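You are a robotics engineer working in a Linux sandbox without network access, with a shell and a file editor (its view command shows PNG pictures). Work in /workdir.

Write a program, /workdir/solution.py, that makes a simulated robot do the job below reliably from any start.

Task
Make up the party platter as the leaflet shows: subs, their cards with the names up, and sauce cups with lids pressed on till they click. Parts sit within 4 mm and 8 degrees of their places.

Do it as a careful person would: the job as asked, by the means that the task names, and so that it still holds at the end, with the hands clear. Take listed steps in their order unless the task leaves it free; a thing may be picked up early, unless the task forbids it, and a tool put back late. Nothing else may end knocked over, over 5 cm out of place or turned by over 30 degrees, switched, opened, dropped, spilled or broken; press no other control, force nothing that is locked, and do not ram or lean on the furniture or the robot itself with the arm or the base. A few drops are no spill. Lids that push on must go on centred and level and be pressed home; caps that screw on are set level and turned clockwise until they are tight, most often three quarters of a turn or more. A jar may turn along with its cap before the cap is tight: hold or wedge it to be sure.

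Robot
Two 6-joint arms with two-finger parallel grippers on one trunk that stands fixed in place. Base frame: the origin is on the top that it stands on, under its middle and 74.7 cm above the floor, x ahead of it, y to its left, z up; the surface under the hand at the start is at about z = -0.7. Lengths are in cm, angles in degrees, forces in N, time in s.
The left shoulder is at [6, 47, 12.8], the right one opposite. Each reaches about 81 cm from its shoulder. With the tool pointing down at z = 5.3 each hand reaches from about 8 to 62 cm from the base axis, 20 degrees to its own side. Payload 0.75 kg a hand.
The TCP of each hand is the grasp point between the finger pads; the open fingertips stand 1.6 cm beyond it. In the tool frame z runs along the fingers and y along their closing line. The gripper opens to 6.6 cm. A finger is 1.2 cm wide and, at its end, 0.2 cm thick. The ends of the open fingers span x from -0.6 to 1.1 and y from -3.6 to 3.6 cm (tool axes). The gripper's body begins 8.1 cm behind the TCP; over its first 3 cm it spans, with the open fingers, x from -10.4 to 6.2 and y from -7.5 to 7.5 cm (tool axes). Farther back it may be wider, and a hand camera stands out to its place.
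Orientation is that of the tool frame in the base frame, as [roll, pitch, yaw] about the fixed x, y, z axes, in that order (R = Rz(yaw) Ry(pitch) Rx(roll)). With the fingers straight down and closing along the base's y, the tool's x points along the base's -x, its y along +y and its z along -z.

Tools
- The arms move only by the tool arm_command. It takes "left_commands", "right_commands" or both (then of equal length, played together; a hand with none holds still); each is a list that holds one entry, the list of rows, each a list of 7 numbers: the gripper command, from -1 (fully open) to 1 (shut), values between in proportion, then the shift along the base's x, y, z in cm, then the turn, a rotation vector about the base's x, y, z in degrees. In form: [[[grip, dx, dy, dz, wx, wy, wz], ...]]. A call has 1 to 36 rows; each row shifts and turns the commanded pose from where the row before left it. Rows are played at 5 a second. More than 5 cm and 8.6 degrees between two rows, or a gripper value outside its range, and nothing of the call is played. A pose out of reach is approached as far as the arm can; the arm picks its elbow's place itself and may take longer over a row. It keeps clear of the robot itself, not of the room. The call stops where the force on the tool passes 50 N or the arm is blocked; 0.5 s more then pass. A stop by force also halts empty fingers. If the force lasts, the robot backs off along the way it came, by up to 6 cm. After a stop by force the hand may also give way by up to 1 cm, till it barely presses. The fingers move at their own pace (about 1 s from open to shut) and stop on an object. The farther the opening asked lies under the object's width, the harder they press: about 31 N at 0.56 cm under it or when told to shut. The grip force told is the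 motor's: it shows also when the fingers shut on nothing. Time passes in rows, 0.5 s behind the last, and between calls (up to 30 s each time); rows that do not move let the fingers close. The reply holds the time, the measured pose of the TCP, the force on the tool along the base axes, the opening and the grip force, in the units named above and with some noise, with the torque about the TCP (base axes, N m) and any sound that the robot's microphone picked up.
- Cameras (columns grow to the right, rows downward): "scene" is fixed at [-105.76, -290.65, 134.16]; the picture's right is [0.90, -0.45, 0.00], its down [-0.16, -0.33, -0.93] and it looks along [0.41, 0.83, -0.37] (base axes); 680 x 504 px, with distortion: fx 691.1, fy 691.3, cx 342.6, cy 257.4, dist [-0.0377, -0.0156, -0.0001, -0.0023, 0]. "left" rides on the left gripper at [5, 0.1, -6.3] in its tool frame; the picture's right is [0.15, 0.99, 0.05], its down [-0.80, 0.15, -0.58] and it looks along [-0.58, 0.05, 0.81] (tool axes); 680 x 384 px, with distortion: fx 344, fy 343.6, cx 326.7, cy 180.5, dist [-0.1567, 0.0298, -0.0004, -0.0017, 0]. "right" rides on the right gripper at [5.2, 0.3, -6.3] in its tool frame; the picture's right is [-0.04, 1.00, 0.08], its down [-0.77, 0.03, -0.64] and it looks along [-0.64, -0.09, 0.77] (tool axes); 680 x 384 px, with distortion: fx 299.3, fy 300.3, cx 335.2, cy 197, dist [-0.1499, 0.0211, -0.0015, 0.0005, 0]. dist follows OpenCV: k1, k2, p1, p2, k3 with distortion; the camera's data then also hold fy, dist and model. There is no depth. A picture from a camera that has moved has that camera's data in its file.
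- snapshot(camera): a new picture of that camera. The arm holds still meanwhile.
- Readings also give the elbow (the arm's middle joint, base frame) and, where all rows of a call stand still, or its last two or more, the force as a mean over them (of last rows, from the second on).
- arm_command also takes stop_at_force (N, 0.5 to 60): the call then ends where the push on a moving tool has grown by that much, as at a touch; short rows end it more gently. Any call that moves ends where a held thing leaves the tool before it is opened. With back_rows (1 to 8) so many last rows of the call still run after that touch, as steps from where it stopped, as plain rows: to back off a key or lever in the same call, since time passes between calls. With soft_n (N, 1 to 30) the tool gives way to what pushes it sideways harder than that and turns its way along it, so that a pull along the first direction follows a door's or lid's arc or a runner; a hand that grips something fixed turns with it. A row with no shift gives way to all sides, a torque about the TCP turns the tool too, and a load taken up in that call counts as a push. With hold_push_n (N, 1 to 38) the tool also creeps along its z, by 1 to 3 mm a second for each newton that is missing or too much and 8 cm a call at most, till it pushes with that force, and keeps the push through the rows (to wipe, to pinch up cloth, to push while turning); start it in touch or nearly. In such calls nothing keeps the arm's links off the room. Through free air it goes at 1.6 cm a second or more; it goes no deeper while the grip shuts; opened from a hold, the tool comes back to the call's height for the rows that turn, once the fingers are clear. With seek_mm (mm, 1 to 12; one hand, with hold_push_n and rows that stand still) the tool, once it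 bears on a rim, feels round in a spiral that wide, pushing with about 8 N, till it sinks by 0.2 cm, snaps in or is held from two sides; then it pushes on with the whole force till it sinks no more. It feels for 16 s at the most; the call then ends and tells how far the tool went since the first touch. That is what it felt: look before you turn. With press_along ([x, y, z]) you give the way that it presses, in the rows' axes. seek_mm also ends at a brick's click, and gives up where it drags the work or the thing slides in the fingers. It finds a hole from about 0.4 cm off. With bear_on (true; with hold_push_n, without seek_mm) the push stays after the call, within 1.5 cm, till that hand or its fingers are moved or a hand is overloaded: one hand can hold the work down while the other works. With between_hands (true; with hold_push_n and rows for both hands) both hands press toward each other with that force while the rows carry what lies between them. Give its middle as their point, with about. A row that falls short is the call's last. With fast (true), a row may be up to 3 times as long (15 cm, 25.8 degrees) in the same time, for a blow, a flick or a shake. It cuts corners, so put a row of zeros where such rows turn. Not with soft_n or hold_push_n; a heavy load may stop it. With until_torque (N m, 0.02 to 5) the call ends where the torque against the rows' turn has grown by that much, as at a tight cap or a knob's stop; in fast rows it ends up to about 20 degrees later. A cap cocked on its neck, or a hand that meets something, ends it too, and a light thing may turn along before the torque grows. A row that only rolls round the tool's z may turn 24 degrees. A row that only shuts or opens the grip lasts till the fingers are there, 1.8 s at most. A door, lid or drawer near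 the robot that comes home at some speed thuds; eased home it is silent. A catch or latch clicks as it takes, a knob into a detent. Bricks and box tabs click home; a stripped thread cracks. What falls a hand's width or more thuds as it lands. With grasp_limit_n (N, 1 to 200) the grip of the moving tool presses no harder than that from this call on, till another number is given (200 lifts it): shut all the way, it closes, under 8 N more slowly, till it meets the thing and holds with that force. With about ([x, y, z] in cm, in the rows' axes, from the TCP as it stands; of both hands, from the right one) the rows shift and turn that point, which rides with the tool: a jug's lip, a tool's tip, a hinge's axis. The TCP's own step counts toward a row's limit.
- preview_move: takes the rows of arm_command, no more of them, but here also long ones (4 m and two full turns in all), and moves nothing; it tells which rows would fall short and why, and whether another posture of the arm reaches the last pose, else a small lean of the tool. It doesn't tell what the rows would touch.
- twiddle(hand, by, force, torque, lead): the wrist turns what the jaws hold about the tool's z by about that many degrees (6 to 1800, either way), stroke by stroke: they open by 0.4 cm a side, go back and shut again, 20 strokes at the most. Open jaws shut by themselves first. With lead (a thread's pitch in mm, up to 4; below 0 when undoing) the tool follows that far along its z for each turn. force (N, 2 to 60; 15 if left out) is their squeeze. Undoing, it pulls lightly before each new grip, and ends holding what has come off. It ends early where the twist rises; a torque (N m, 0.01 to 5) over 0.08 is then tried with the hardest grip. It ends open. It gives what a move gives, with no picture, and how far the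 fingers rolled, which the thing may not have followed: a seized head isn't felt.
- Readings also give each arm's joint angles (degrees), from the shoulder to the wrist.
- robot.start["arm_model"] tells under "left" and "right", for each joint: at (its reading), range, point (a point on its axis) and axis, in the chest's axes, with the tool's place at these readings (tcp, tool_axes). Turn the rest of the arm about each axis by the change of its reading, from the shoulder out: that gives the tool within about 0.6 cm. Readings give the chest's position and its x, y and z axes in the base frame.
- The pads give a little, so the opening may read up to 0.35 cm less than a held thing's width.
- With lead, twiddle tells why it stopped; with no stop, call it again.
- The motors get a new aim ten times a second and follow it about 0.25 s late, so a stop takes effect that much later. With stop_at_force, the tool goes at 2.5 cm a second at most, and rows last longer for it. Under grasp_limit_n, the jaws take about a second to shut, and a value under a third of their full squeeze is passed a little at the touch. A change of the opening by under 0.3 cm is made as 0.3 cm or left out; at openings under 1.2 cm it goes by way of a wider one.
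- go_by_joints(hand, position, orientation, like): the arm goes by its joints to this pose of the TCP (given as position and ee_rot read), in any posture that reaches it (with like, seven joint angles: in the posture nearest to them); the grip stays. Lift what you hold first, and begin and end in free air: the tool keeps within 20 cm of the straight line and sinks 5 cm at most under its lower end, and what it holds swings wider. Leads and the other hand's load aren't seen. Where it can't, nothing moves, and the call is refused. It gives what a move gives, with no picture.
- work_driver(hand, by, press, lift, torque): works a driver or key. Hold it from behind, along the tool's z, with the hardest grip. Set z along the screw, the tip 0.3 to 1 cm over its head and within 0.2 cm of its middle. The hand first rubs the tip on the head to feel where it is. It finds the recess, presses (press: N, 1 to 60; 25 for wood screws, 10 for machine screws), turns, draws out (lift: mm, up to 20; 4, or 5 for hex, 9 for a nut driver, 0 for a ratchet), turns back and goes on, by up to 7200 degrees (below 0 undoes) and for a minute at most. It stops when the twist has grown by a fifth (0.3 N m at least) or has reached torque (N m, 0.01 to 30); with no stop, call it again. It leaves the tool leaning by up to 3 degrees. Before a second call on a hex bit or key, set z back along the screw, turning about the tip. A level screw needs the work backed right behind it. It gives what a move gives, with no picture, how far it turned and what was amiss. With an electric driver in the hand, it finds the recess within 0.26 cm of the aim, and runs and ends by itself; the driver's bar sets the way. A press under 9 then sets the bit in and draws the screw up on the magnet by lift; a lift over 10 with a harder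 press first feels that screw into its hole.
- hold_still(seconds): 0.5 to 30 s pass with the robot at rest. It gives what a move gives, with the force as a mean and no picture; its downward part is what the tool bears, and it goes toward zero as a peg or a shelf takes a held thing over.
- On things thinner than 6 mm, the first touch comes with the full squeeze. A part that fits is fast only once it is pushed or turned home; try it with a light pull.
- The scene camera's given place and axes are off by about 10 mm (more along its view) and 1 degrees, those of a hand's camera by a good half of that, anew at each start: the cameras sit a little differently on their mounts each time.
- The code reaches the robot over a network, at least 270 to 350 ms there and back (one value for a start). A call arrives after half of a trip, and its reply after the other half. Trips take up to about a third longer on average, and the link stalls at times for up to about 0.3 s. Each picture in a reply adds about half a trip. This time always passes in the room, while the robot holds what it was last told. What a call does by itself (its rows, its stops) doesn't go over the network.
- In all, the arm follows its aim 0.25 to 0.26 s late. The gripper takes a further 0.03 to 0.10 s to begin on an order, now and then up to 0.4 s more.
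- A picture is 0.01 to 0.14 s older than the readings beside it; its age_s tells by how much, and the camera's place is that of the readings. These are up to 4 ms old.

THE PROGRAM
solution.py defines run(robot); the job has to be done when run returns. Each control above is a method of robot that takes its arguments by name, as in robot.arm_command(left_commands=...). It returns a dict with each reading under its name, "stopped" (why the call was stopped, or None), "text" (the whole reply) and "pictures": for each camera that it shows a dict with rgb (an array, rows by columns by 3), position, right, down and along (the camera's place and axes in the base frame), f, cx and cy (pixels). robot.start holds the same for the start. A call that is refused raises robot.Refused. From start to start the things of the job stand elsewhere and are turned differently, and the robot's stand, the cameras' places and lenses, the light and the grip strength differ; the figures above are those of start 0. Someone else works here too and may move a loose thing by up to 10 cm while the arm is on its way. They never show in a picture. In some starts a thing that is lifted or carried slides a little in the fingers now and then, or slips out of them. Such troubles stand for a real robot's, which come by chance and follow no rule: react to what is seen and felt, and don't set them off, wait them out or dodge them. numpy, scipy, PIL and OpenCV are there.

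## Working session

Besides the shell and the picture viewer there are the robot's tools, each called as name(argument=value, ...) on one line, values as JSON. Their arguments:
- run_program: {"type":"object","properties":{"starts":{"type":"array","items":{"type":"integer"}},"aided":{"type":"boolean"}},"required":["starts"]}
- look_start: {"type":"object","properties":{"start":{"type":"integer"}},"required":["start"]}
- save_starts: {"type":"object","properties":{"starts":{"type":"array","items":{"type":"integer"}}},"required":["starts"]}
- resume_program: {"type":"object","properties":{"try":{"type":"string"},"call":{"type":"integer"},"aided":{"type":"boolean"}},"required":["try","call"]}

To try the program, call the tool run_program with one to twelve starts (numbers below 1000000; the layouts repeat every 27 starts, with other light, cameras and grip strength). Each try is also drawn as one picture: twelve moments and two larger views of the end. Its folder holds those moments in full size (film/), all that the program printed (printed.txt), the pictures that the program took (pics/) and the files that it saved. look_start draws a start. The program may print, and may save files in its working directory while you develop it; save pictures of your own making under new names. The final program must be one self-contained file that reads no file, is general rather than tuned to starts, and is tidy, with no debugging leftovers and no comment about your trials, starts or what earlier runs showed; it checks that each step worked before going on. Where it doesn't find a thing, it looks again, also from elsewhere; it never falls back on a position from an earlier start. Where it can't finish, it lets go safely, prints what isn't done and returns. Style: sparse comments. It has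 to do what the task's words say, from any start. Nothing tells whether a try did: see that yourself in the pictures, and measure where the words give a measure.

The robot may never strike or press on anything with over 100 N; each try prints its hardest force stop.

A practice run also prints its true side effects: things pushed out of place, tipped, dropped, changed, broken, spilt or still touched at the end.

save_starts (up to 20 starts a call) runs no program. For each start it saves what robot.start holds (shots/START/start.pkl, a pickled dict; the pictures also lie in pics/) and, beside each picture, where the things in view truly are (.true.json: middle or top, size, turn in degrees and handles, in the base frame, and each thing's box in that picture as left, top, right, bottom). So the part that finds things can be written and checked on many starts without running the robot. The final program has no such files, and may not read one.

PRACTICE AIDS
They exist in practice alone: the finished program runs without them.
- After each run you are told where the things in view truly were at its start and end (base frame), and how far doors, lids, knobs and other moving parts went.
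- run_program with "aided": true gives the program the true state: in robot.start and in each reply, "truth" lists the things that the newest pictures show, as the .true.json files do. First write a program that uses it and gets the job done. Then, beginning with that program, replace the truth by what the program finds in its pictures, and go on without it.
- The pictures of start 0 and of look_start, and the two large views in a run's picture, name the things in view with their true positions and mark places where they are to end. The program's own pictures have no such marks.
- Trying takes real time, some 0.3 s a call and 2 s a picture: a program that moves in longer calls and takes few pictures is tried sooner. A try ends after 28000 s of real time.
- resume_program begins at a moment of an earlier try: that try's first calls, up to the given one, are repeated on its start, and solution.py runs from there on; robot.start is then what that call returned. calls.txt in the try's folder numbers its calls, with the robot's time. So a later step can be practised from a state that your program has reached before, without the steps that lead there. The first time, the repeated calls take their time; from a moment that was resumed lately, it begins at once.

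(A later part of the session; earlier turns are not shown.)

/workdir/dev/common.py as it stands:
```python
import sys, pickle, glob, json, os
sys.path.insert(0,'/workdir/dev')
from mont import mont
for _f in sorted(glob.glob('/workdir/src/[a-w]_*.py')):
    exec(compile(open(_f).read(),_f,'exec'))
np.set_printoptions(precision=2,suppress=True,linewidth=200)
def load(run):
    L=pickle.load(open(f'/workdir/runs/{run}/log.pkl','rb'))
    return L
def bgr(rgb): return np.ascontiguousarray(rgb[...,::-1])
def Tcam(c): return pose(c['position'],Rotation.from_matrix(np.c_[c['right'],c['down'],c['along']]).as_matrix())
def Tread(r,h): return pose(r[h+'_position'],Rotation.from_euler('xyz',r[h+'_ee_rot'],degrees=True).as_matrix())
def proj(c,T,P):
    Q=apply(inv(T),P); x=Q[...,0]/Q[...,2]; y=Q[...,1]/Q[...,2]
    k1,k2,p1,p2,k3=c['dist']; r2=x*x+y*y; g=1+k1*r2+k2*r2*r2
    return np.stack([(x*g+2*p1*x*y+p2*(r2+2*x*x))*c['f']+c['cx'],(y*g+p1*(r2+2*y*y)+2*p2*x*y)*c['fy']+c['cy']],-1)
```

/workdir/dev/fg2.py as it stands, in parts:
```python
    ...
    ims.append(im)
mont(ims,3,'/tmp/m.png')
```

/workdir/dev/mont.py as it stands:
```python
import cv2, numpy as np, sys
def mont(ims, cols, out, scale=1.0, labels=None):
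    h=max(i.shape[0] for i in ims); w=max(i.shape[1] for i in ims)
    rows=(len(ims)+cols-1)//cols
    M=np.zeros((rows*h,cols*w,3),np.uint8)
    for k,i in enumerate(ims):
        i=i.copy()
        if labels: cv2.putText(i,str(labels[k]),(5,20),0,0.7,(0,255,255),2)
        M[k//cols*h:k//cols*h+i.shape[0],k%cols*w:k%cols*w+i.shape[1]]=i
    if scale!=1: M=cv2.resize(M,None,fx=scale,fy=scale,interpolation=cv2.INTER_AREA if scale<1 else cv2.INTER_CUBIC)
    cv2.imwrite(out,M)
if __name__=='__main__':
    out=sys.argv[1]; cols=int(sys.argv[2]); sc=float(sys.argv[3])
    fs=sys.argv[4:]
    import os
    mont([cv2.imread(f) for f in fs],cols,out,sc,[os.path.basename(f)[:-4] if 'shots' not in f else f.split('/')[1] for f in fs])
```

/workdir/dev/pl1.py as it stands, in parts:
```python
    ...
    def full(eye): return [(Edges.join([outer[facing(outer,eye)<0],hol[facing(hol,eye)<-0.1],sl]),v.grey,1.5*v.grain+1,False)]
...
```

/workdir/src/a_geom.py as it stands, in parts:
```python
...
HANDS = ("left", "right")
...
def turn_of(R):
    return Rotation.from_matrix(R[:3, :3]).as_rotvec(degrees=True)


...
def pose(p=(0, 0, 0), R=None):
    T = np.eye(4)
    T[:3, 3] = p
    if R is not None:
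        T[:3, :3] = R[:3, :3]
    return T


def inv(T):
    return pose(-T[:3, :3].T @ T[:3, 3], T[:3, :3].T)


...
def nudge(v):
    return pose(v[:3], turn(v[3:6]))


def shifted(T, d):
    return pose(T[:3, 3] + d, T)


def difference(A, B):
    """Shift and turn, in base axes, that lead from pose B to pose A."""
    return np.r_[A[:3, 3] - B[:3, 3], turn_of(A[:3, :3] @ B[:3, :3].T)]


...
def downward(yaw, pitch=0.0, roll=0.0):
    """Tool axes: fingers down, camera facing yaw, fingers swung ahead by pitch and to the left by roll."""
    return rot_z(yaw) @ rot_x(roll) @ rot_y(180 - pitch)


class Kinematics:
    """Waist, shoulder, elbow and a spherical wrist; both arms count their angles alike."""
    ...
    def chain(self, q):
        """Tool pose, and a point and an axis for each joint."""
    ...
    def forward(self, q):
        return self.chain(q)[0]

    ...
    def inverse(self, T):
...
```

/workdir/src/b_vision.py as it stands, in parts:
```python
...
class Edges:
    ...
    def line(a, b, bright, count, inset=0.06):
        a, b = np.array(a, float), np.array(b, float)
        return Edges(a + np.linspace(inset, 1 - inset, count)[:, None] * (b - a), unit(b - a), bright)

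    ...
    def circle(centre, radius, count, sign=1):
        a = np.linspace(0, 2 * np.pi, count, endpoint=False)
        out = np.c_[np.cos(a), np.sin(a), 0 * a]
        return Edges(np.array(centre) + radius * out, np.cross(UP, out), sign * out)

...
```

```bash
cd /workdir && cat > /tmp/mv.py <<'E'
import sys; sys.path.insert(0,'/workdir/dev')
from common import *
for run in sys.argv[1:]:
    L=load(run)
    st=L['start']
    print(run)
    for h in HANDS[:1]:
        kin=Kinematics(st['arm_model'][h],np.array(st['chest position']))
        last=None
        for m in L['log']:
            if m['hand']!=h: continue
            qc=kin.inverse(m['cmd'])
            dq=qc-last if last is not None else 0*qc
            last=qc
            print(m['kind'].ljust(5), 'q',np.round(qc).astype(int),'dq',np.round(dq,1), 'err',m['q']-qc, 'pose',difference(kin.forward(m['q']),m['cmd'])[:3])
E
python3 /tmp/mv.py 008_start16 | head -60
```

```text
008_start16
up    q [-64  38  31   0 113 -64] dq [-0.  0.  0. -0.  0. -0.] err [ 0.03  1.62 -0.78 -0.02  0.65  0.01] pose [ 0.11 -0.17 -1.05]
arc   q [ 22  -7  91   4 108  18] dq [ 86.6 -44.8  60.1   3.8  -5.4  81.8] err [-4.2   1.38 -2.44 -3.38  1.42  1.08] pose [ 1.67 -2.78  0.48]
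arc   q [-50  12  87  -3  78  48] dq [-72.7  19.7  -4.2  -6.5 -29.4  29.7] err [ 0.58 -0.25 -0.54 -1.35  2.86  0.29] pose [-0.53  0.56  0.47]
rest  q [-50  12  87  -3  78  48] dq [0. 0. 0. 0. 0. 0.] err [ 0.58 -0.24 -0.53 -1.35  2.77  0.29] pose [-0.5   0.54  0.46]
down  q [-50  14  92  -3  71  48] dq [ 0.   1.7  5.4 -0.1 -7.1  0.4] err [ 0.56 -0.37 -1.42 -1.26  2.86  0.33] pose [-0.19  0.2   1.  ]
small q [-50  15  92  -3  71  49] dq [ 0.3  0.3 -0.2 -0.  -0.1  0.3] err [ 0.29 -0.31 -1.19 -1.26  2.84  0.36] pose [-0.42  0.15  0.84]
small q [-50  14  92  -3  71  48] dq [-0.4 -0.2  0.3  0.  -0.1 -0.4] err [ 0.72 -0.09 -1.23 -1.27  2.54  0.78] pose [-0.09  0.26  0.7 ]
arc   q [ -5   7  89 -23  82  88] dq [ 45.1  -6.9  -3.2 -19.9  10.9  39.5] err [ 0.44  2.01 -1.84 -0.16  3.6  -0.79] pose [-0.23  0.22 -0.41]
rest  q [ -5   7  89 -23  82  88] dq [0. 0. 0. 0. 0. 0.] err [ 0.44  2.   -1.96 -0.27  3.79 -0.69] pose [-0.25  0.19 -0.32]
down  q [ -5   9  95 -23  75  91] dq [ 0.   1.4  5.9 -0.6 -6.7  2.9] err [ 0.46  0.75 -2.79 -0.07  3.92 -0.71] pose [-0.01  0.18  0.95]
small q [ -6   9  95 -23  75  90] dq [-0.3 -0.1  0.   0.   0.  -0.3] err [ 0.71  0.89 -2.81 -0.08  3.91 -0.43] pose [0.06 0.35 0.86]
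small q [ -4   9  96 -23  75  92] dq [ 1.2  0.2  0.6 -0.1 -0.3  1.5] err [ 0.1   0.67 -2.45  0.01  3.67 -0.69] pose [-0.13 -0.03  0.82]
arc   q [-59  16  76  14  86 -80] dq [ -54.9    7.5  -20.1   37.    10.8 -172.1] err [-0.04 -1.27  1.11  0.4  -0.02  0.66] pose [-0.19  0.51  0.43]
rest  q [-59  16  76  14  86 -80] dq [0. 0. 0. 0. 0. 0.] err [-0.03 -1.26  1.11  0.5   0.06  0.46] pose [-0.16  0.56  0.43]
down  q [-59  17  82  14  79 -82] dq [ 0.   0.8  6.5  0.2 -7.1 -1.7] err [-0.04 -1.    0.02  0.35  0.14  0.41] pose [0.02 0.13 0.8 ]
small q [-60  16  83  14  78 -83] dq [-0.7 -0.8  1.1  0.  -0.1 -0.8] err [ 0.02 -0.23  0.24  0.34  0.06  0.26] pose [0.05 0.18 0.08]
small q [-61  16  83  14  79 -84] dq [-0.7 -0.   0.1  0.   0.1 -0.7] err [ 0.15 -0.23  0.17  0.32 -0.06  0.3 ] pose [0.16 0.17 0.11]
arc   q [-59  14  83   2  86  39] dq [  1.6  -2.6  -0.3 -11.8   7.3 122.9] err [ 0.49  1.28 -0.9  -1.54  2.47  0.33] pose [-0.36  0.25 -0.44]
rest  q [-59  14  83   2  86  39] dq [0. 0. 0. 0. 0. 0.] err [ 0.51  1.29 -0.9  -1.53  2.47  0.53] pose [-0.35  0.26 -0.44]
rest2 q [-59  14  83   2  86  39] dq [0. 0. 0. 0. 0. 0.] err [ 0.51  1.29 -0.9  -1.53  2.47  0.53] pose [-0.35  0.26 -0.44]
down  q [-59  15  89   2  79  39] dq [ 0.   1.4  5.8  0.  -7.1 -0.3] err [ 0.5  -0.1  -1.24 -1.57  2.41  0.8 ] pose [-0.28  0.14  0.71]
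small q [-58  15  89   2  79  40] dq [ 0.5 -0.4  0.3  0.   0.   0.5] err [ 0.37  0.28 -1.49 -1.5   2.35  0.58] pose [-0.27 -0.02  0.56]
small q [-59  14  90   2  78  39] dq [-0.2 -0.7  1.4 -0.  -0.7 -0.2] err [ 0.55  0.98 -1.57 -1.49  2.56  0.78] pose [-0.17  0.06  0.11]
arc   q [  3  34  47 -10  93  63] dq [ 61.3  20.  -43.  -12.3  15.4  23.6] err [ 0.65  1.83 -3.69 -0.89  4.27 -0.56] pose [-0.32  0.31  0.25]
rest  q [  3  34  47 -10  93  63] dq [0. 0. 0. 0. 0. 0.] err [ 0.65  1.85 -3.78 -0.99  4.28 -0.56] pose [-0.29  0.28  0.28]
down  q [  3  33  57 -10  85  64] dq [ 0.  -0.9  9.2 -0.  -8.2  1.5] err [ 0.63  2.19 -2.49 -0.99  3.4  -0.22] pose [-0.23  0.22 -0.67]
small q [  3  33  57 -10  85  64] dq [ 0.  -0.3  0.3 -0.  -0.   0. ] err [ 0.6   2.51 -2.84 -0.99  3.42 -0.25] pose [-0.11  0.2  -0.78]
small q [  2  32  59 -10  85  64] dq [-0.5 -1.1  1.7  0.  -0.7 -0.4] err [ 0.72  2.32 -2.75 -1.    3.5   0.12] pose [-0.15  0.29 -0.64]
arc   q [-39  37  44 -18  91  67] dq [-41.2   5.2 -14.5  -8.2   6.6   2.5] err [ 0.42  2.49 -4.35 -0.94  4.38 -0.88] pose [-0.07  0.2  -0.06]
rest  q [-39  37  44 -18  91  67] dq [0. 0. 0. 0. 0. 0.] err [ 0.41  2.55 -4.46 -0.95  4.39 -0.88] pose [-0.04  0.18 -0.05]
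down  q [-39  36  54 -18  83  69] dq [-0.  -1.   9.4 -0.1 -8.   2.6] err [ 0.42  2.93 -3.6  -0.82  4.03 -0.72] pose [-0.02  0.14 -0.84]
small q [-39  37  54 -18  82  70] dq [ 0.3  0.5  0.3 -0.1 -0.7  0.5] err [ 0.24  2.39 -3.62 -0.75  4.03 -0.66] pose [-0.14  0.03 -0.32]
small q [-39  35  56 -18  82  70] dq [-0.  -1.6  2.3 -0.  -0.7  0.2] err [ 0.28  2.57 -2.97 -0.71  3.81 -0.55] pose [-0.19  0.13 -0.82]
arc   q [-8  5 97  1 80 30] dq [ 30.9 -29.8  40.7  19.5  -2.2 -40.1] err [ 1.04  0.83 -1.22 -1.61  1.7   1.91] pose [0.03 0.12 0.09]
rest  q [-8  5 97  1 80 30] dq [0. 0. 0. 0. 0. 0.] err [ 1.02  0.73 -1.06 -1.62  1.68  1.91] pose [-0.05  0.12  0.07]
down  q [ -8   7 102   1  72  30] dq [ 0.   2.   5.3  0.  -7.3 -0.1] err [ 1.04 -0.48 -1.28 -1.65  2.19  1.74] pose [-0.09  0.14  0.96]
small q [ -8   7 102   1  72  30] dq [-0.   0.3 -0.1 -0.  -0.1 -0. ] err [ 1.06 -0.45 -1.14 -1.65  2.12  1.78] pose [-0.13  0.16  0.87]
small q [ -9   8 101   1  72  29] dq [-1.2  1.  -1.3 -0.   0.3 -1.2] err [ 1.17 -0.57 -0.32 -1.63  2.14  1.9 ] pose [-0.53  0.31  0.56]
arc   q [-42  35  50   0  95   7] dq [-33.3  26.9 -50.4  -0.9  22.9 -21.6] err [ 0.68  0.19 -0.38 -1.44  1.24  1.06] pose [-0.15  0.29  0.04]
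rest  q [-42  35  50   0  95   7] dq [0. 0. 0. 0. 0. 0.] err [ 0.68  0.36 -0.72 -1.44  1.37  1.06] pose [-0.1   0.24  0.06]
rest2 q [-42  35  50   0  95   7] dq [0. 0. 0. 0. 0. 0.] err [ 0.68  0.36 -0.72 -1.44  1.37  1.06] pose [-0.1   0.24  0.06]
down  q [-42  35  58   0  88   7] dq [ 0.  -0.1  7.8 -0.  -7.7 -0. ] err [ 0.66  0.42 -1.51 -1.44  1.83  0.87] pose [0.01 0.12 0.42]
small q [-42  33  62   0  86   7] dq [ 0.1 -2.3  4.   0.  -1.7  0.1] err [ 0.55  1.19 -0.89 -1.44  1.39  0.76] pose [-0.12  0.09 -0.58]
small q [-43  32  63   0  85   7] dq [-0.2 -0.6  1.1 -0.  -0.5 -0.2] err [ 0.71  0.99 -0.67 -1.44  1.34  0.92] pose [-0.08  0.23 -0.51]
arc   q [-51 -23 128   7  56 -19] dq [ -8.6 -55.7  64.7   6.5 -29.2 -26.1] err [ 1.68 -0.28 -1.48 -2.38  1.53  3.22] pose [0.21 0.06 0.82]
rest  q [-51 -23 128   7  56 -19] dq [0. 0. 0. 0. 0. 0.] err [ 1.7  -0.49 -1.26 -2.27  1.45  3.12] pose [0.18 0.15 0.81]
down  q [-51 -20 134   8  48 -21] dq [ 0.   2.8  5.8  0.8 -8.6 -1.4] err [ 1.7  -1.65 -0.8  -2.61  1.54  3.78] pose [0.07 0.27 1.07]
small q [-52 -22 134   7  49 -21] dq [-0.4 -1.5 -0.1 -0.   1.6 -0.2] err [ 1.76 -0.75 -0.72 -2.47  1.07  3.49] pose [0.16 0.21 0.62]
small q [-54 -21 133   9  50 -24] dq [-2.8  0.7 -1.   1.1  0.7 -3.3] err [ 1.77 -1.41  0.33 -2.4   0.84  3.47] pose [-0.11  0.6   0.34]
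arc   q [-24 -14 120   3  71 -37] dq [ 30.    7.3 -13.   -6.   20.9 -13. ] err [ 0.47 -1.34 -0.08 -0.8   1.02  1.28] pose [-0.36  0.14  0.67]
rest  q [-24 -14 120   3  71 -37] dq [0. 0. 0. 0. 0. 0.] err [ 0.51 -1.31 -0.16 -0.97  1.11  1.28] pose [-0.37  0.1   0.7 ]
down  q [-24 -11 125   3  63 -37] dq [-0.   2.8  5.5  0.2 -8.2 -0.4] err [ 0.49 -1.97 -0.45 -1.15  1.29  1.4 ] pose [-0.21 -0.03  1.16]
small q [-25 -12 125   3  63 -38] dq [-0.4 -0.4 -0.   0.   0.5 -0.4] err [ 0.75 -1.57 -0.4  -1.16  1.24  1.33] pose [-0.18  0.1   0.94]
small q [-25 -12 126   3  63 -38] dq [ 0.1 -0.3  0.5 -0.  -0.1  0.1] err [ 0.64 -1.28 -0.47 -1.18  1.38  1.26] pose [-0.21  0.05  0.82]
arc   q [-31 -20 130  -1  45   2] dq [ -6.6  -8.3   4.3  -3.6 -18.   39.6] err [ 1.7  -0.46 -0.93 -2.49  2.13  2.63] pose [-0.03  0.37  0.56]
rest  q [-31 -20 130  -1  45   2] dq [0. 0. 0. 0. 0. 0.] err [ 1.67 -0.47 -0.92 -2.5   2.04  2.73] pose [-0.02  0.34  0.57]
down  q [-31 -17 135  -1  36   2] dq [ 0.   3.6  5.3 -0.2 -8.9  0.2] err [ 1.45 -1.46 -1.09 -2.95  2.53  3.32] pose [-0.03  0.2   1.13]
small q [-32 -17 135  -1  36   1] dq [-0.4 -0.4 -0.   0.3  0.4 -0.6] err [ 1.61 -1.08 -0.84 -3.03  2.22  3.84] pose [-0.04  0.29  0.81]
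small q [-32 -17 134   0  37   0] dq [-0.8  0.3 -1.   0.6  0.7 -1.2] err [ 1.39 -1.4   0.15 -2.92  2.12  3.54] pose [-0.53  0.48  0.39]Exception ignored on flushing sys.stdout:
BrokenPipeError: [Errno 32] Broken pipe
```

```bash
cd /workdir && cat > /tmp/mv.py <<'E'
import sys; sys.path.insert(0,'/workdir/dev')
from common import *
for run in sys.argv[1:]:
    L=load(run)
    st=L['start']
    for h in HANDS:
        print(run,h)
        kin=Kinematics(st['arm_model'][h],np.array(st['chest position']))
        for m in L['log']:
            if m['hand']!=h or m['kind'] not in('up','arc'): continue
            qc=kin.inverse(m['cmd'])
            T=kin.forward(m['q'])
            print(m['kind'].ljust(4), m['n'],'q',np.round(qc).astype(int), 'base',difference(T,m['cmd']),'tool',turn_of(inv(m['cmd'])@T), m['force'])
E
python3 /tmp/mv.py 008_start0 008_start16
```

```text
008_start0 left
up   3 q [-53  22  57   0 102 -53] base [-0.04  0.07  0.01  0.1  -0.08 -0.03] tool [-0.11 -0.08  0.03] [-6.1  5.7 -4.3]
arc  16 q [ 22  -7  91   4 108  18] base [ 0.37 -0.23  0.35 -1.67 -0.2   0.29] tool [ 1.7  -0.06  0.07] [5.4 1.8 1.7]
arc  15 q [-50  12  87  -3  78  48] base [-0.21  0.51  0.24  0.45  2.15  0.66] tool [ 2.14  0.16 -0.79] [-3.7  3.8 -1.1]
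arc  7 q [ -5   7  89 -23  82  88] base [-0.24 -0.04 -0.75 -0.17  3.4  -0.34] tool [ 3.27 -0.17 -1.  ] [-0.3  0.  -2.7]
arc  15 q [-59  16  76  14  86 -80] base [-0.06  0.24 -0.13  0.45 -0.34 -0.78] tool [-0.11 -0.47  0.83] [-3.3  4.7 -1.8]
arc  16 q [-59  14  83   2  86  39] base [-0.39  0.05 -0.74  1.49  2.85  0.09] tool [3.04 1.06 0.09] [-1.5 -0.2 -2.5]
arc  13 q [  3  34  47 -10  93  63] base [-0.16  0.07 -0.06 -1.04  2.22  0.27] tool [ 2.34  0.15 -0.75] [-10.7  -0.7  -3.9]
arc  11 q [-39  37  44 -18  91  67] base [-0.12  0.12 -0.04  0.82  2.4  -0.54] tool [ 2.57  0.08 -0.35] [-10.5   6.8  -4.5]
arc  10 q [-8  5 97  1 80 30] base [ 0.22 -0.31 -0.17 -1.35  1.42 -0.82] tool [1.91 0.29 0.89] [ 6.6 -0.3  0.5]
arc  8 q [-42  35  50   0  95   7] base [-0.26  0.21  0.12 -0.45  1.37 -0.3 ] tool [1.33 0.55 0.33] [-8.   7.  -3.7]
arc  6 q [-51 -23 128   7  56 -19] base [-0.02  0.11  0.65 -0.62  0.64 -0.45] tool [0.98 0.17 0.12] [ 3.2 -1.9  0.9]
arc  7 q [-24 -14 120   3  71 -37] base [-0.5   0.17  0.4  -0.33 -0.21 -0.79] tool [ 0.42 -0.14  0.76] [-4.   0.9 -3. ]
arc  7 q [-31 -20 130  -1  45   2] base [-0.03  0.27  0.39 -0.64  0.93  0.07] tool [ 0.91  0.44 -0.51] [ 4.  -2.1  1.6]
arc  4 q [-33 -24 128  20  47 -36] base [-0.24  0.22 -0.37 -0.22  0.95 -0.74] tool [0.69 0.91 0.43] [ 0.2  0.5 -2.4]
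arc  9 q [-30   3  98  12  78 -86] base [-0.56  0.01  0.29  0.72 -0.29 -1.22] tool [ 0.07 -0.75  1.23] [-3.9  2.8 -2.7]
arc  6 q [ -8 -14 115  24  62 -58] base [-0.08 -0.21  0.22 -0.21 -0.03 -0.08] tool [ 0.19  0.12 -0.01] [ 4.9 -1.2  2.4]
arc  6 q [-29   4  97   0  79 -60] base [-0.23  0.35  0.32  0.25 -0.33  0.04] tool [-0.04 -0.41 -0.04] [-4.8  3.2 -1.8]
arc  5 q [-38   1  97  -4  87 -37] base [-0.03  0.39 -0.43  0.38  0.58  0.74] tool [-0.29  0.58 -0.78] [-0.1 -0.9 -3.4]
arc  11 q [ 22  -7  91   4 108  18] base [ 0.16 -0.27 -0.   -1.94  0.9  -0.11] tool [1.8  1.06 0.5 ] [-0.3 -0.5 -2.5]
008_start0 right
up   2 q [ 50   5  73   0 102  50] base [ 0.03 -0.04  0.02 -0.06 -0.09 -0.04] tool [ 0.06 -0.09  0.04] [-1.  -1.3 -0.4]
arc  12 q [-22  -7  91  -4 108 -18] base [ 0.02 -0.09  0.13  1.28  0.2  -0.11] tool [-1.25  0.31 -0.15] [ 4.5 -0.7  1.6]
arc  7 q [  6  11  90   1  76 -36] base [-0.59 -0.21 -0.18  0.89  1.33 -0.47] tool [-1.53  0.41  0.54] [-5.8  0.2 -0.9]
arc  15 q [ 62  26  66  16  65 -36] base [-0.12 -0.42 -0.58 -0.78  1.17  0.77] tool [-1.44  0.69 -0.1 ] [-4.  -7.3 -2.2]
arc  19 q [ 28  -6 114 -25  69  86] base [ 0.14  0.15  0.01 -0.38  0.07  1.25] tool [-0.22 -0.25 -1.27] [4.9 2.4 0.6]
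arc  5 q [ 29 -21 128  -7  68  53] base [ 0.09 -0.3   0.3   0.17 -0.51 -0.53] tool [-0.27 -0.41  0.57] [2.5 1.3 0.8]
arc  5 q [23  5 91  1 90 12] base [-0.32 -0.1  -0.08  0.44  0.12 -0.16] tool [-0.47  0.03  0.11] [-5.1 -0.9 -1.7]
arc  12 q [ 33  11  96  25  61 -68] base [-0.26 -0.6  -0.15 -0.43  1.84 -0.05] tool [-1.65  0.38  0.84] [-4.7 -3.2 -0.6]
arc  7 q [ 72   6  91 -13  62  33] base [ 0.03 -0.22 -1.28 -1.29  0.88  0.83] tool [-0.03  1.53 -0.89] [ 1.3 -0.6 -4.1]
arc  9 q [ 29  -1 102  -5  52  11] base [-0.07  0.16 -0.58 -0.02  0.93  0.49] tool [-0.49  0.88 -0.29] [4.8 2.7 0. ]
arc  10 q [63 23 68  7 92 67] base [ 0.1  -0.58 -0.21 -0.26 -0.76  0.18] tool [ 0.24 -0.77 -0.15] [-3.7 -5.5 -2.6]
arc  6 q [ 45 -16 123  -2  72  69] base [-0.13  0.14  0.35  0.02 -0.47  0.94] tool [-0.25 -0.41 -0.94] [1.4 2.8 0.3]
arc  11 q [ 10  25  64 -15  81  58] base [-0.32  0.17 -0.35  0.2   0.42  0.17] tool [ 0.11  0.43 -0.21] [-7.1 -1.  -2.3]
arc  6 q [ 23 -19 123  -9  60  28] base [ 0.25 -0.31  0.16  0.45  0.18 -0.24] tool [-0.35  0.19  0.36] [4.1 1.3 0.9]
arc  10 q [65 16 84 -2 70 10] base [ 0.03 -0.58 -0.29 -0.17  0.81 -0.13] tool [-0.54  0.6   0.22] [-2.7 -4.2 -1.8]
arc  10 q [ 15 -26 126  21  62 -50] base [0.16 0.03 0.47 0.56 1.35 0.53] tool [-1.52  0.24  0.2 ] [3.1 1.3 0.8]
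arc  6 q [43  1 94 -1 81 16] base [-0.15 -0.41 -0.05  0.58  0.69  0.35] tool [-0.85  0.34 -0.3 ] [-2.7 -3.3 -1.7]
arc  4 q [ 45  -5 104  -3  77  48] base [ 0.19 -0.07  0.05 -0.11  0.28  0.33] tool [ 0.09  0.28 -0.34] [4.5 3.5 0.4]
arc  11 q [-22  -7  91  -4 108 -18] base [ 0.    0.08 -0.26  1.48  0.4  -0.27] tool [-1.47  0.53 -0.03] [-0.4  0.1 -2.4]
008_start16 left
up   3 q [-64  38  31   0 113 -64] base [ 0.11 -0.17 -1.05  1.33  0.67  0.02] tool [-1.33  0.68 -0.02] [-0.8 -0.2 -2.6]
arc  19 q [ 22  -7  91   4 108  18] base [ 1.67 -2.78  0.48 -3.49 -0.88 -5.59] tool [ 2.32 -0.57  6.21] [ 16.4 -15.4   3. ]
arc  15 q [-50  12  87  -3  78  48] base [-0.53  0.56  0.47  0.71  2.36  0.33] tool [ 2.41  0.39 -0.49] [-4.4  5.3 -2.1]
arc  7 q [ -5   7  89 -23  82  88] base [-0.23  0.22 -0.41  0.01  3.81 -0.19] tool [ 3.59  0.02 -1.29] [ 0.1  0.9 -2. ]
arc  15 q [-59  16  76  14  86 -80] base [-0.19  0.51  0.43  0.2  -0.38 -0.7 ] tool [ 0.12 -0.42  0.69] [-2.9  5.8 -2.6]
arc  16 q [-59  14  83   2  86  39] base [-0.36  0.25 -0.44  1.64  2.8   0.4 ] tool [ 3.03  1.21 -0.22] [-1.   1.1 -2.8]
arc  13 q [  3  34  47 -10  93  63] base [-0.32  0.31  0.25 -0.92  2.4   0.28] tool [ 2.44  0.35 -0.78] [-10.5  -0.1  -3.9]
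arc  11 q [-39  37  44 -18  91  67] base [-0.07  0.2  -0.06  1.01  2.49 -0.3 ] tool [ 2.62  0.22 -0.62] [-9.6  6.6 -3.7]
arc  10 q [-8  5 97  1 80 30] base [ 0.03  0.12  0.09 -1.48  1.51 -0.53] tool [2.08 0.29 0.6 ] [ 6.3 -0.3  0. ]
arc  8 q [-42  35  50   0  95   7] base [-0.15  0.29  0.04 -0.39  1.75 -0.5 ] tool [1.57 0.85 0.53] [-7.2  6.7 -2.8]
arc  6 q [-51 -23 128   7  56 -19] base [ 0.21  0.06  0.82 -0.76  0.96 -0.63] tool [1.31 0.35 0.19] [ 2.3 -1.4  2.3]
arc  7 q [-24 -14 120   3  71 -37] base [-0.36  0.14  0.67 -0.77 -0.05 -0.56] tool [0.8  0.11 0.5 ] [-3.1  1.2 -2.4]
arc  7 q [-31 -20 130  -1  45   2] base [-0.03  0.37  0.56 -0.75  1.21  0.05] tool [ 1.14  0.62 -0.6 ] [ 3.2 -2.2  0.8]
arc  4 q [-33 -24 128  20  47 -36] base [-0.36  0.33  0.05 -0.36  1.39 -0.88] tool [0.92 1.34 0.44] [ 0.5  0.9 -2.1]
arc  9 q [-30   3  98  12  78 -86] base [-0.51  0.42  0.41  0.5  -0.3  -1.2 ] tool [ 0.2  -0.58  1.18] [-5.2  1.6 -2. ]
arc  6 q [ -8 -14 115  24  62 -58] base [-0.01 -0.11  0.49 -0.63 -0.15 -0.55] tool [0.77 0.31 0.22] [ 3.8 -1.5  1.7]
arc  6 q [-29   4  97   0  79 -60] base [-0.53  0.26  0.56 -0.25 -0.25 -0.35] tool [ 0.34 -0.08  0.35] [-4.1  2.1 -3.2]
arc  5 q [-38   1  97  -4  87 -37] base [-0.23  0.31 -0.2   0.03  0.96  0.68] tool [ 0.05  0.96 -0.68] [ 0.4  0.  -2.9]
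arc  11 q [ 22  -7  91   4 108  18] base [ 0.92 -3.09 -0.31 -5.31  1.9  -4.76] tool [4.03 2.36 5.72] [ -1.7 -25.9 -17.1]
008_start16 right
up   2 q [17 -7 89  0 98 17] base [ 0.01 -0.04  0.   -0.1  -0.03 -0.02] tool [ 0.1  -0.03  0.02] [ 1.5  0.6 -0.3]
arc  7 q [-22  -7  91  -4 108 -18] base [ 0.33 -0.05  0.13  0.53 -0.48 -0.03] tool [-0.56 -0.43 -0.09] [3.1 0.  0.8]
arc  7 q [  6  11  90   1  76 -36] base [-0.39 -0.07 -0.22  0.5   1.17 -0.23] tool [-1.14  0.55  0.28] [-5.5 -0.1 -1.4]
arc  15 q [ 62  26  66  16  65 -36] base [-0.19 -0.6  -0.71 -0.67  0.94  0.39] tool [-1.05  0.59  0.12] [-3.6 -7.4 -2. ]
arc  19 q [ 28  -6 114 -25  69  86] base [ 0.05  0.1  -0.34 -1.16  0.54  1.14] tool [ 0.61 -0.54 -1.51] [4.7 2.7 0.4]
arc  5 q [ 29 -21 128  -7  68  53] base [ 0.33  0.02  0.25 -0.3  -0.36 -0.45] tool [ 0.22 -0.44  0.42] [ 3.1  1.5 -0.2]
arc  5 q [23  5 91  1 90 12] base [-0.24 -0.15 -0.31 -0.07  0.25 -0.21] tool [-0.01  0.26  0.21] [-4.1 -0.8 -2.7]
arc  12 q [ 33  11  96  25  61 -68] base [-0.19 -0.51 -0.3  -0.07  1.42 -0.24] tool [-1.18  0.03  0.82] [-4.9 -2.7 -1.4]
arc  7 q [ 72   6  91 -13  62  33] base [-0.04 -0.23 -1.38 -1.52  0.24  0.39] tool [ 0.7   1.21 -0.74] [ 0.2 -1.  -2.8]
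arc  9 q [ 29  -1 102  -5  52  11] base [ 0.25  0.13 -0.81 -0.29  0.66  0.3 ] tool [-0.1   0.72 -0.29] [5.3 2.9 1. ]
arc  10 q [63 23 68  7 92 67] base [-0.19  0.02 -0.39 -1.07 -0.72  0.62] tool [ 1.1  -0.78 -0.48] [-3.1 -6.4 -1.6]
arc  6 q [ 45 -16 123  -2  72  69] base [-0.06 -0.03  0.08 -0.77 -0.35  0.89] tool [ 0.52 -0.63 -0.91] [2.8 2.9 1.7]
arc  11 q [ 10  25  64 -15  81  59] base [-0.43  0.2  -0.64 -0.33  0.49 -0.02] tool [ 0.56  0.09 -0.16] [-7.4 -1.9 -2.3]
arc  6 q [ 23 -19 123  -9  60  28] base [ 0.24 -0.16  0.13 -0.11 -0.25 -0.39] tool [ 0.22 -0.25  0.34] [3.  1.7 0.3]
arc  10 q [65 16 84 -2 70 10] base [-0.21 -0.71 -0.55 -0.22  0.16 -0.42] tool [0.07 0.28 0.41] [-3.3 -5.  -1.2]
arc  10 q [ 15 -26 126  21  62 -50] base [0.08 0.05 0.25 0.49 0.66 0.29] tool [-0.86 -0.06  0.12] [4.3 0.6 2.3]
arc  6 q [43  1 94 -1 81 16] base [-0.26 -0.39 -0.1   0.01  0.15  0.49] tool [-0.11  0.13 -0.49] [-4.  -3.5 -1.9]
arc  4 q [ 45  -5 104  -3  77  48] base [ 0.22 -0.1  -0.24 -0.64  0.15  0.35] tool [ 0.61  0.13 -0.4 ] [3.6 2.8 1.2]
arc  11 q [-22  -7  91  -4 108 -18] base [-0.05  0.2  -0.27  1.15  0.52 -0.11] tool [-1.1   0.62 -0.13] [-0.6  0.6 -3.3]
```

View /workdir/runs/008_start16/film.png

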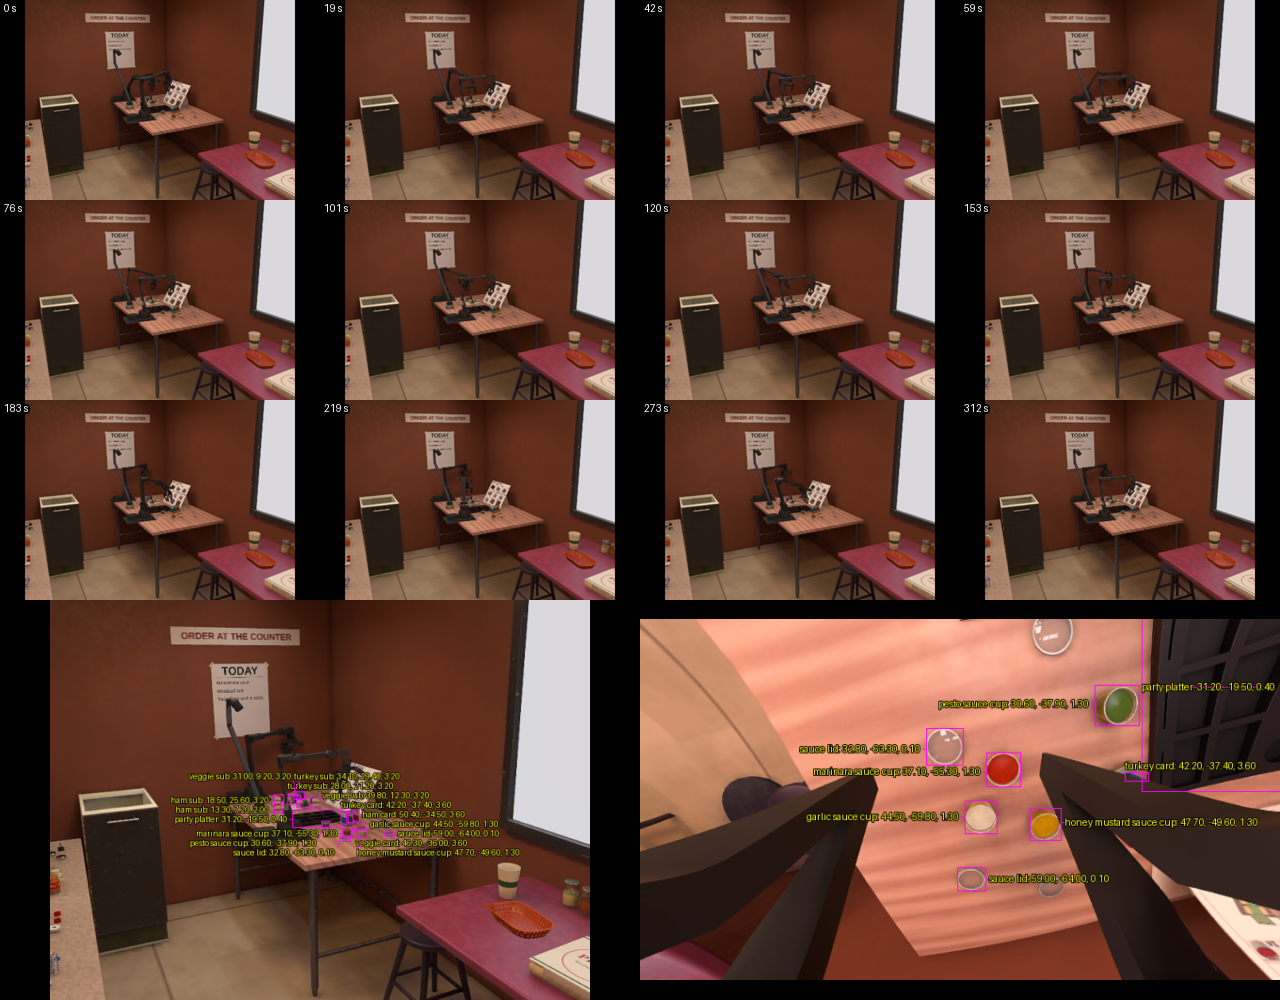

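```bash
cd /workdir && cat > dev/sag.py <<'E'
import sys; sys.path.insert(0,'/workdir/dev')
from common import *
def levers(kin,q):
    T,p,a=kin.chain(q)
    out=[]
    for c in (p[2],p[3],T[:3,3]):
        out.append(-np.cross(a,c-p)[:,2]/30)
    out=np.array(out); out[0,2:]=0
    return out
for run in sys.argv[1:]:
    L=load(run)
    st=L['start']
    for h in HANDS:
        kin=Kinematics(st['arm_model'][h],np.array(st['chest position']))
        log=[m for m in L['log'] if m['hand']==h]
        use=[(a,b,levers(kin,b['q'])) for a,b in zip(log,log[1:]) if b['kind'] in('down','small')]
        def res(x):
            r=[]
            for a,b,lv in use:
                T=shifted(b['cmd']@nudge([0,0,0,*x[3:6]]),x[:3])
                tau=x[12]*lv[0]+lv[1]+x[13]*lv[2]
                sag=tau*np.r_[0,x[14:18],0]
                d=np.abs(x[6:12])+np.abs(tau)*np.r_[0,x[18:20],0,0,0]
                tgt=kin.inverse(T)+sag
                r.append(np.clip(a['q'],tgt-d,tgt+d)-b['q'])
            return np.r_[np.ravel(r),(x[12]-1)*0.05,(x[13]-0.5)*0.05]
        x0=np.r_[0,0,1,0,0,0,[0.02]*6,1,.5,.3,.3,.3,.3,0,0]
        s=least_squares(res,x0,loss='soft_l1',f_scale=0.1)
        x=s.x
        T0=kin.forward(log[0]['q'])
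        print(run,h,'off',x[:6],'drag',np.abs(x[6:12]),'m',x[12:14],'sag',x[14:18],'ld',x[18:20])
        print('    rms',np.sqrt((s.fun[:-2].reshape(-1,6)**2).mean(0)), st[h+'_ee_rot'], st[h+'_position'])
E
python3 dev/sag.py 008_start0 008_start16 008_start5 008_start13
```

```text
008_start0 left off [-0.02  0.01  0.97  1.17 -0.92 -0.08] drag [0.28 0.26 1.55 0.29 0.13 0.39] m [1.8  0.68] sag [0.32 0.49 0.2  1.08] ld [ 0.11 -0.46]
    rms [0.07 0.13 0.19 0.08 0.15 0.18] [178.9, -0.9, 179.7] [33.67, 10.36, 20.11]
008_start0 right off [-0.05 -0.08  0.69 -0.86 -0.74 -0.16] drag [0.38 0.   0.19 0.26 0.11 0.36] m [0.95 0.58] sag [0.44 0.3  0.25 0.4 ] ld [0.3  0.13]
    rms [0.1  0.11 0.18 0.07 0.16 0.18] [-179.1, -0.8, -179.6] [30.28, -18.16, 27.99]
008_start16 left off [-0.06  0.12  1.11  1.39 -0.51 -0.01] drag [0.34 0.16 0.   0.19 0.15 0.33] m [0.74 0.89] sag [0.28 0.3  0.16 0.82] ld [0.17 0.31]
    rms [0.11 0.15 0.26 0.11 0.19 0.21] [178.7, -0.7, 179.5] [28.68, 0.14, 20.42]
008_start16 right off [ 0.05 -0.04  0.61 -0.32 -0.97 -0.1 ] drag [0.32 0.09 0.35 0.15 0.06 0.36] m [1.   0.88] sag [0.35 0.35 0.61 0.29] ld [0.19 0.12]
    rms [0.1  0.15 0.19 0.11 0.18 0.15] [-179.6, -1.1, -179.9] [36.41, -37.87, 27.14]
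008_start5 left off [ 0.03 -0.    0.91  1.02 -1.05  0.01] drag [0.25 0.22 0.   0.14 0.12 0.37] m [0.93 0.36] sag [0.41 0.48 3.77 2.53] ld [0.16 0.35]
    rms [0.07 0.07 0.13 0.09 0.1  0.12] [179.1, -0.9, 179.6] [37.67, 17.88, 20.62]
008_start5 right off [-0.02 -0.04  0.81 -1.02 -0.79 -0.14] drag [0.28 0.   0.24 0.19 0.15 0.36] m [-0.03  1.68] sag [0.28 0.15 0.15 0.25] ld [0.16 0.1 ]
    rms [0.09 0.1  0.11 0.07 0.13 0.12] [-178.9, -0.7, -179.7] [31.42, -16.05, 23.2]
008_start13 left off [-0.03  0.06  0.82  0.96 -1.01 -0.08] drag [0.33 0.   0.   0.2  0.06 0.34] m [0.33 1.04] sag [0.37 0.22 0.43 0.62] ld [0.21 0.24]
    rms [0.1  0.12 0.13 0.14 0.15 0.2 ] [179.2, -1.0, 179.8] [36.63, 19.99, 20.36]
008_start13 right off [ 0.08 -0.09  0.91 -1.29 -0.75  0.03] drag [0.32 0.06 0.   0.27 0.12 0.36] m [1.2  0.78] sag [0.3  0.77 0.41 0.67] ld [0.21 0.65]
    rms [0.09 0.11 0.24 0.1  0.18 0.19] [-178.9, -0.7, -179.5] [27.37, -8.61, 25.61]
```

```bash
cd /workdir && cat > dev/sag2.py <<'E'
import sys; sys.path.insert(0,'/workdir/dev')
from common import *
def levers(kin,q):
    T,p,a=kin.chain(q)
    out=[]
    for c in (p[2],p[3],T[:3,3]):
        out.append(-np.cross(a,c-p)[:,2]/30)
    out=np.array(out); out[0,2:]=0
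    return out
def scatter(xs,ys,cs,xr,yr,title):
    im=np.full((400,600,3),255,np.uint8)
    P=lambda x,y:(int((x-xr[0])/(xr[1]-xr[0])*599),int(399-(y-yr[0])/(yr[1]-yr[0])*399))
    for y in np.arange(-3,3,0.5): cv2.line(im,P(xr[0],y),P(xr[1],y),(220,220,220) if y else (0,0,0))
    for x in np.arange(-10,10,1): cv2.line(im,P(x,yr[0]),P(x,yr[1]),(220,220,220) if x else (0,0,0))
    for x,y,c in zip(xs,ys,cs): cv2.circle(im,P(x,y),2,c,-1)
    cv2.putText(im,title,(5,15),0,0.5,(0,0,0)); return im
rows=[]
for k,run in enumerate(sys.argv[1:]):
    L=load(run); st=L['start']
    for i,h in enumerate(HANDS):
        kin=Kinematics(st['arm_model'][h],np.array(st['chest position']))
        log=[m for m in L['log'] if m['hand']==h]
        T0=Tread(st,h); q0=kin.inverse(T0)
        lv=levers(kin,q0); sag0=(lv[0]+lv[1]+0.7*lv[2])*np.array([0,.36,.36,.3,.5,0])
        off=kin.forward(q0-sag0)[:3,3]-T0[:3,3]
        dR=T0[:3,:3].T@downward(0)
        print(run,h,off, turn_of(kin.forward(q0-sag0)[:3,:3].T@downward(0)), downward(0)[0])
        for a,b in zip(log,log[1:]):
            if b['kind'] in('down','small') :
                T=shifted(b['cmd']@pose(R=dR),off)
                lv=levers(kin,b['q'])
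                rows.append((b['q']-kin.inverse(T),b['q']-a['q'],lv[0]+lv[1]+0.7*lv[2],2*k+i,b['q']))
ims=[]
for j in range(6):
    r=[x for x in rows if abs(x[1][j])>0.15]
    ims.append(scatter([x[2][j] if j in(1,2,4) else np.clip(x[1][j],-3,3) for x in r],[x[0][j] for x in r],[(0,0,255) if x[1][j]>0 else (255,0,0) for x in r],{1:(0,5),2:(0,3),4:(-.5,.5)}.get(j,(-3,3)),(-1,3) if j in(1,2) else (-1,1),f'j{j}'))
mont(ims,3,'/tmp/m.png')
E
python3 dev/sag2.py 008_start0 008_start16 008_start5 008_start13
```

```text
008_start0 left [ 0.02 -0.02  1.23] [-0.28  0.16 -0.31] [-1.  0.  0.]
008_start0 right [-0.06 -0.08  0.88] [0.22 0.15 0.41] [-1.  0.  0.]
008_start16 left [-0.04  0.08  1.52] [-0.43  0.16 -0.51] [-1.  0.  0.]
008_start16 right [-0.01 -0.    0.69] [-0.03  0.13  0.1 ] [-1.  0.  0.]
008_start5 left [ 0.04 -0.03  1.1 ] [-0.21  0.32 -0.41] [-1.  0.  0.]
008_start5 right [0.01 0.01 0.98] [0.1  0.29 0.3 ] [-1.  0.  0.]
008_start13 left [ 0.06 -0.05  1.01] [-0.24  0.19 -0.21] [-1.  0.  0.]
008_start13 right [-0.06 -0.1   1.13] [0.35 0.13 0.51] [-1.  0.  0.]
```

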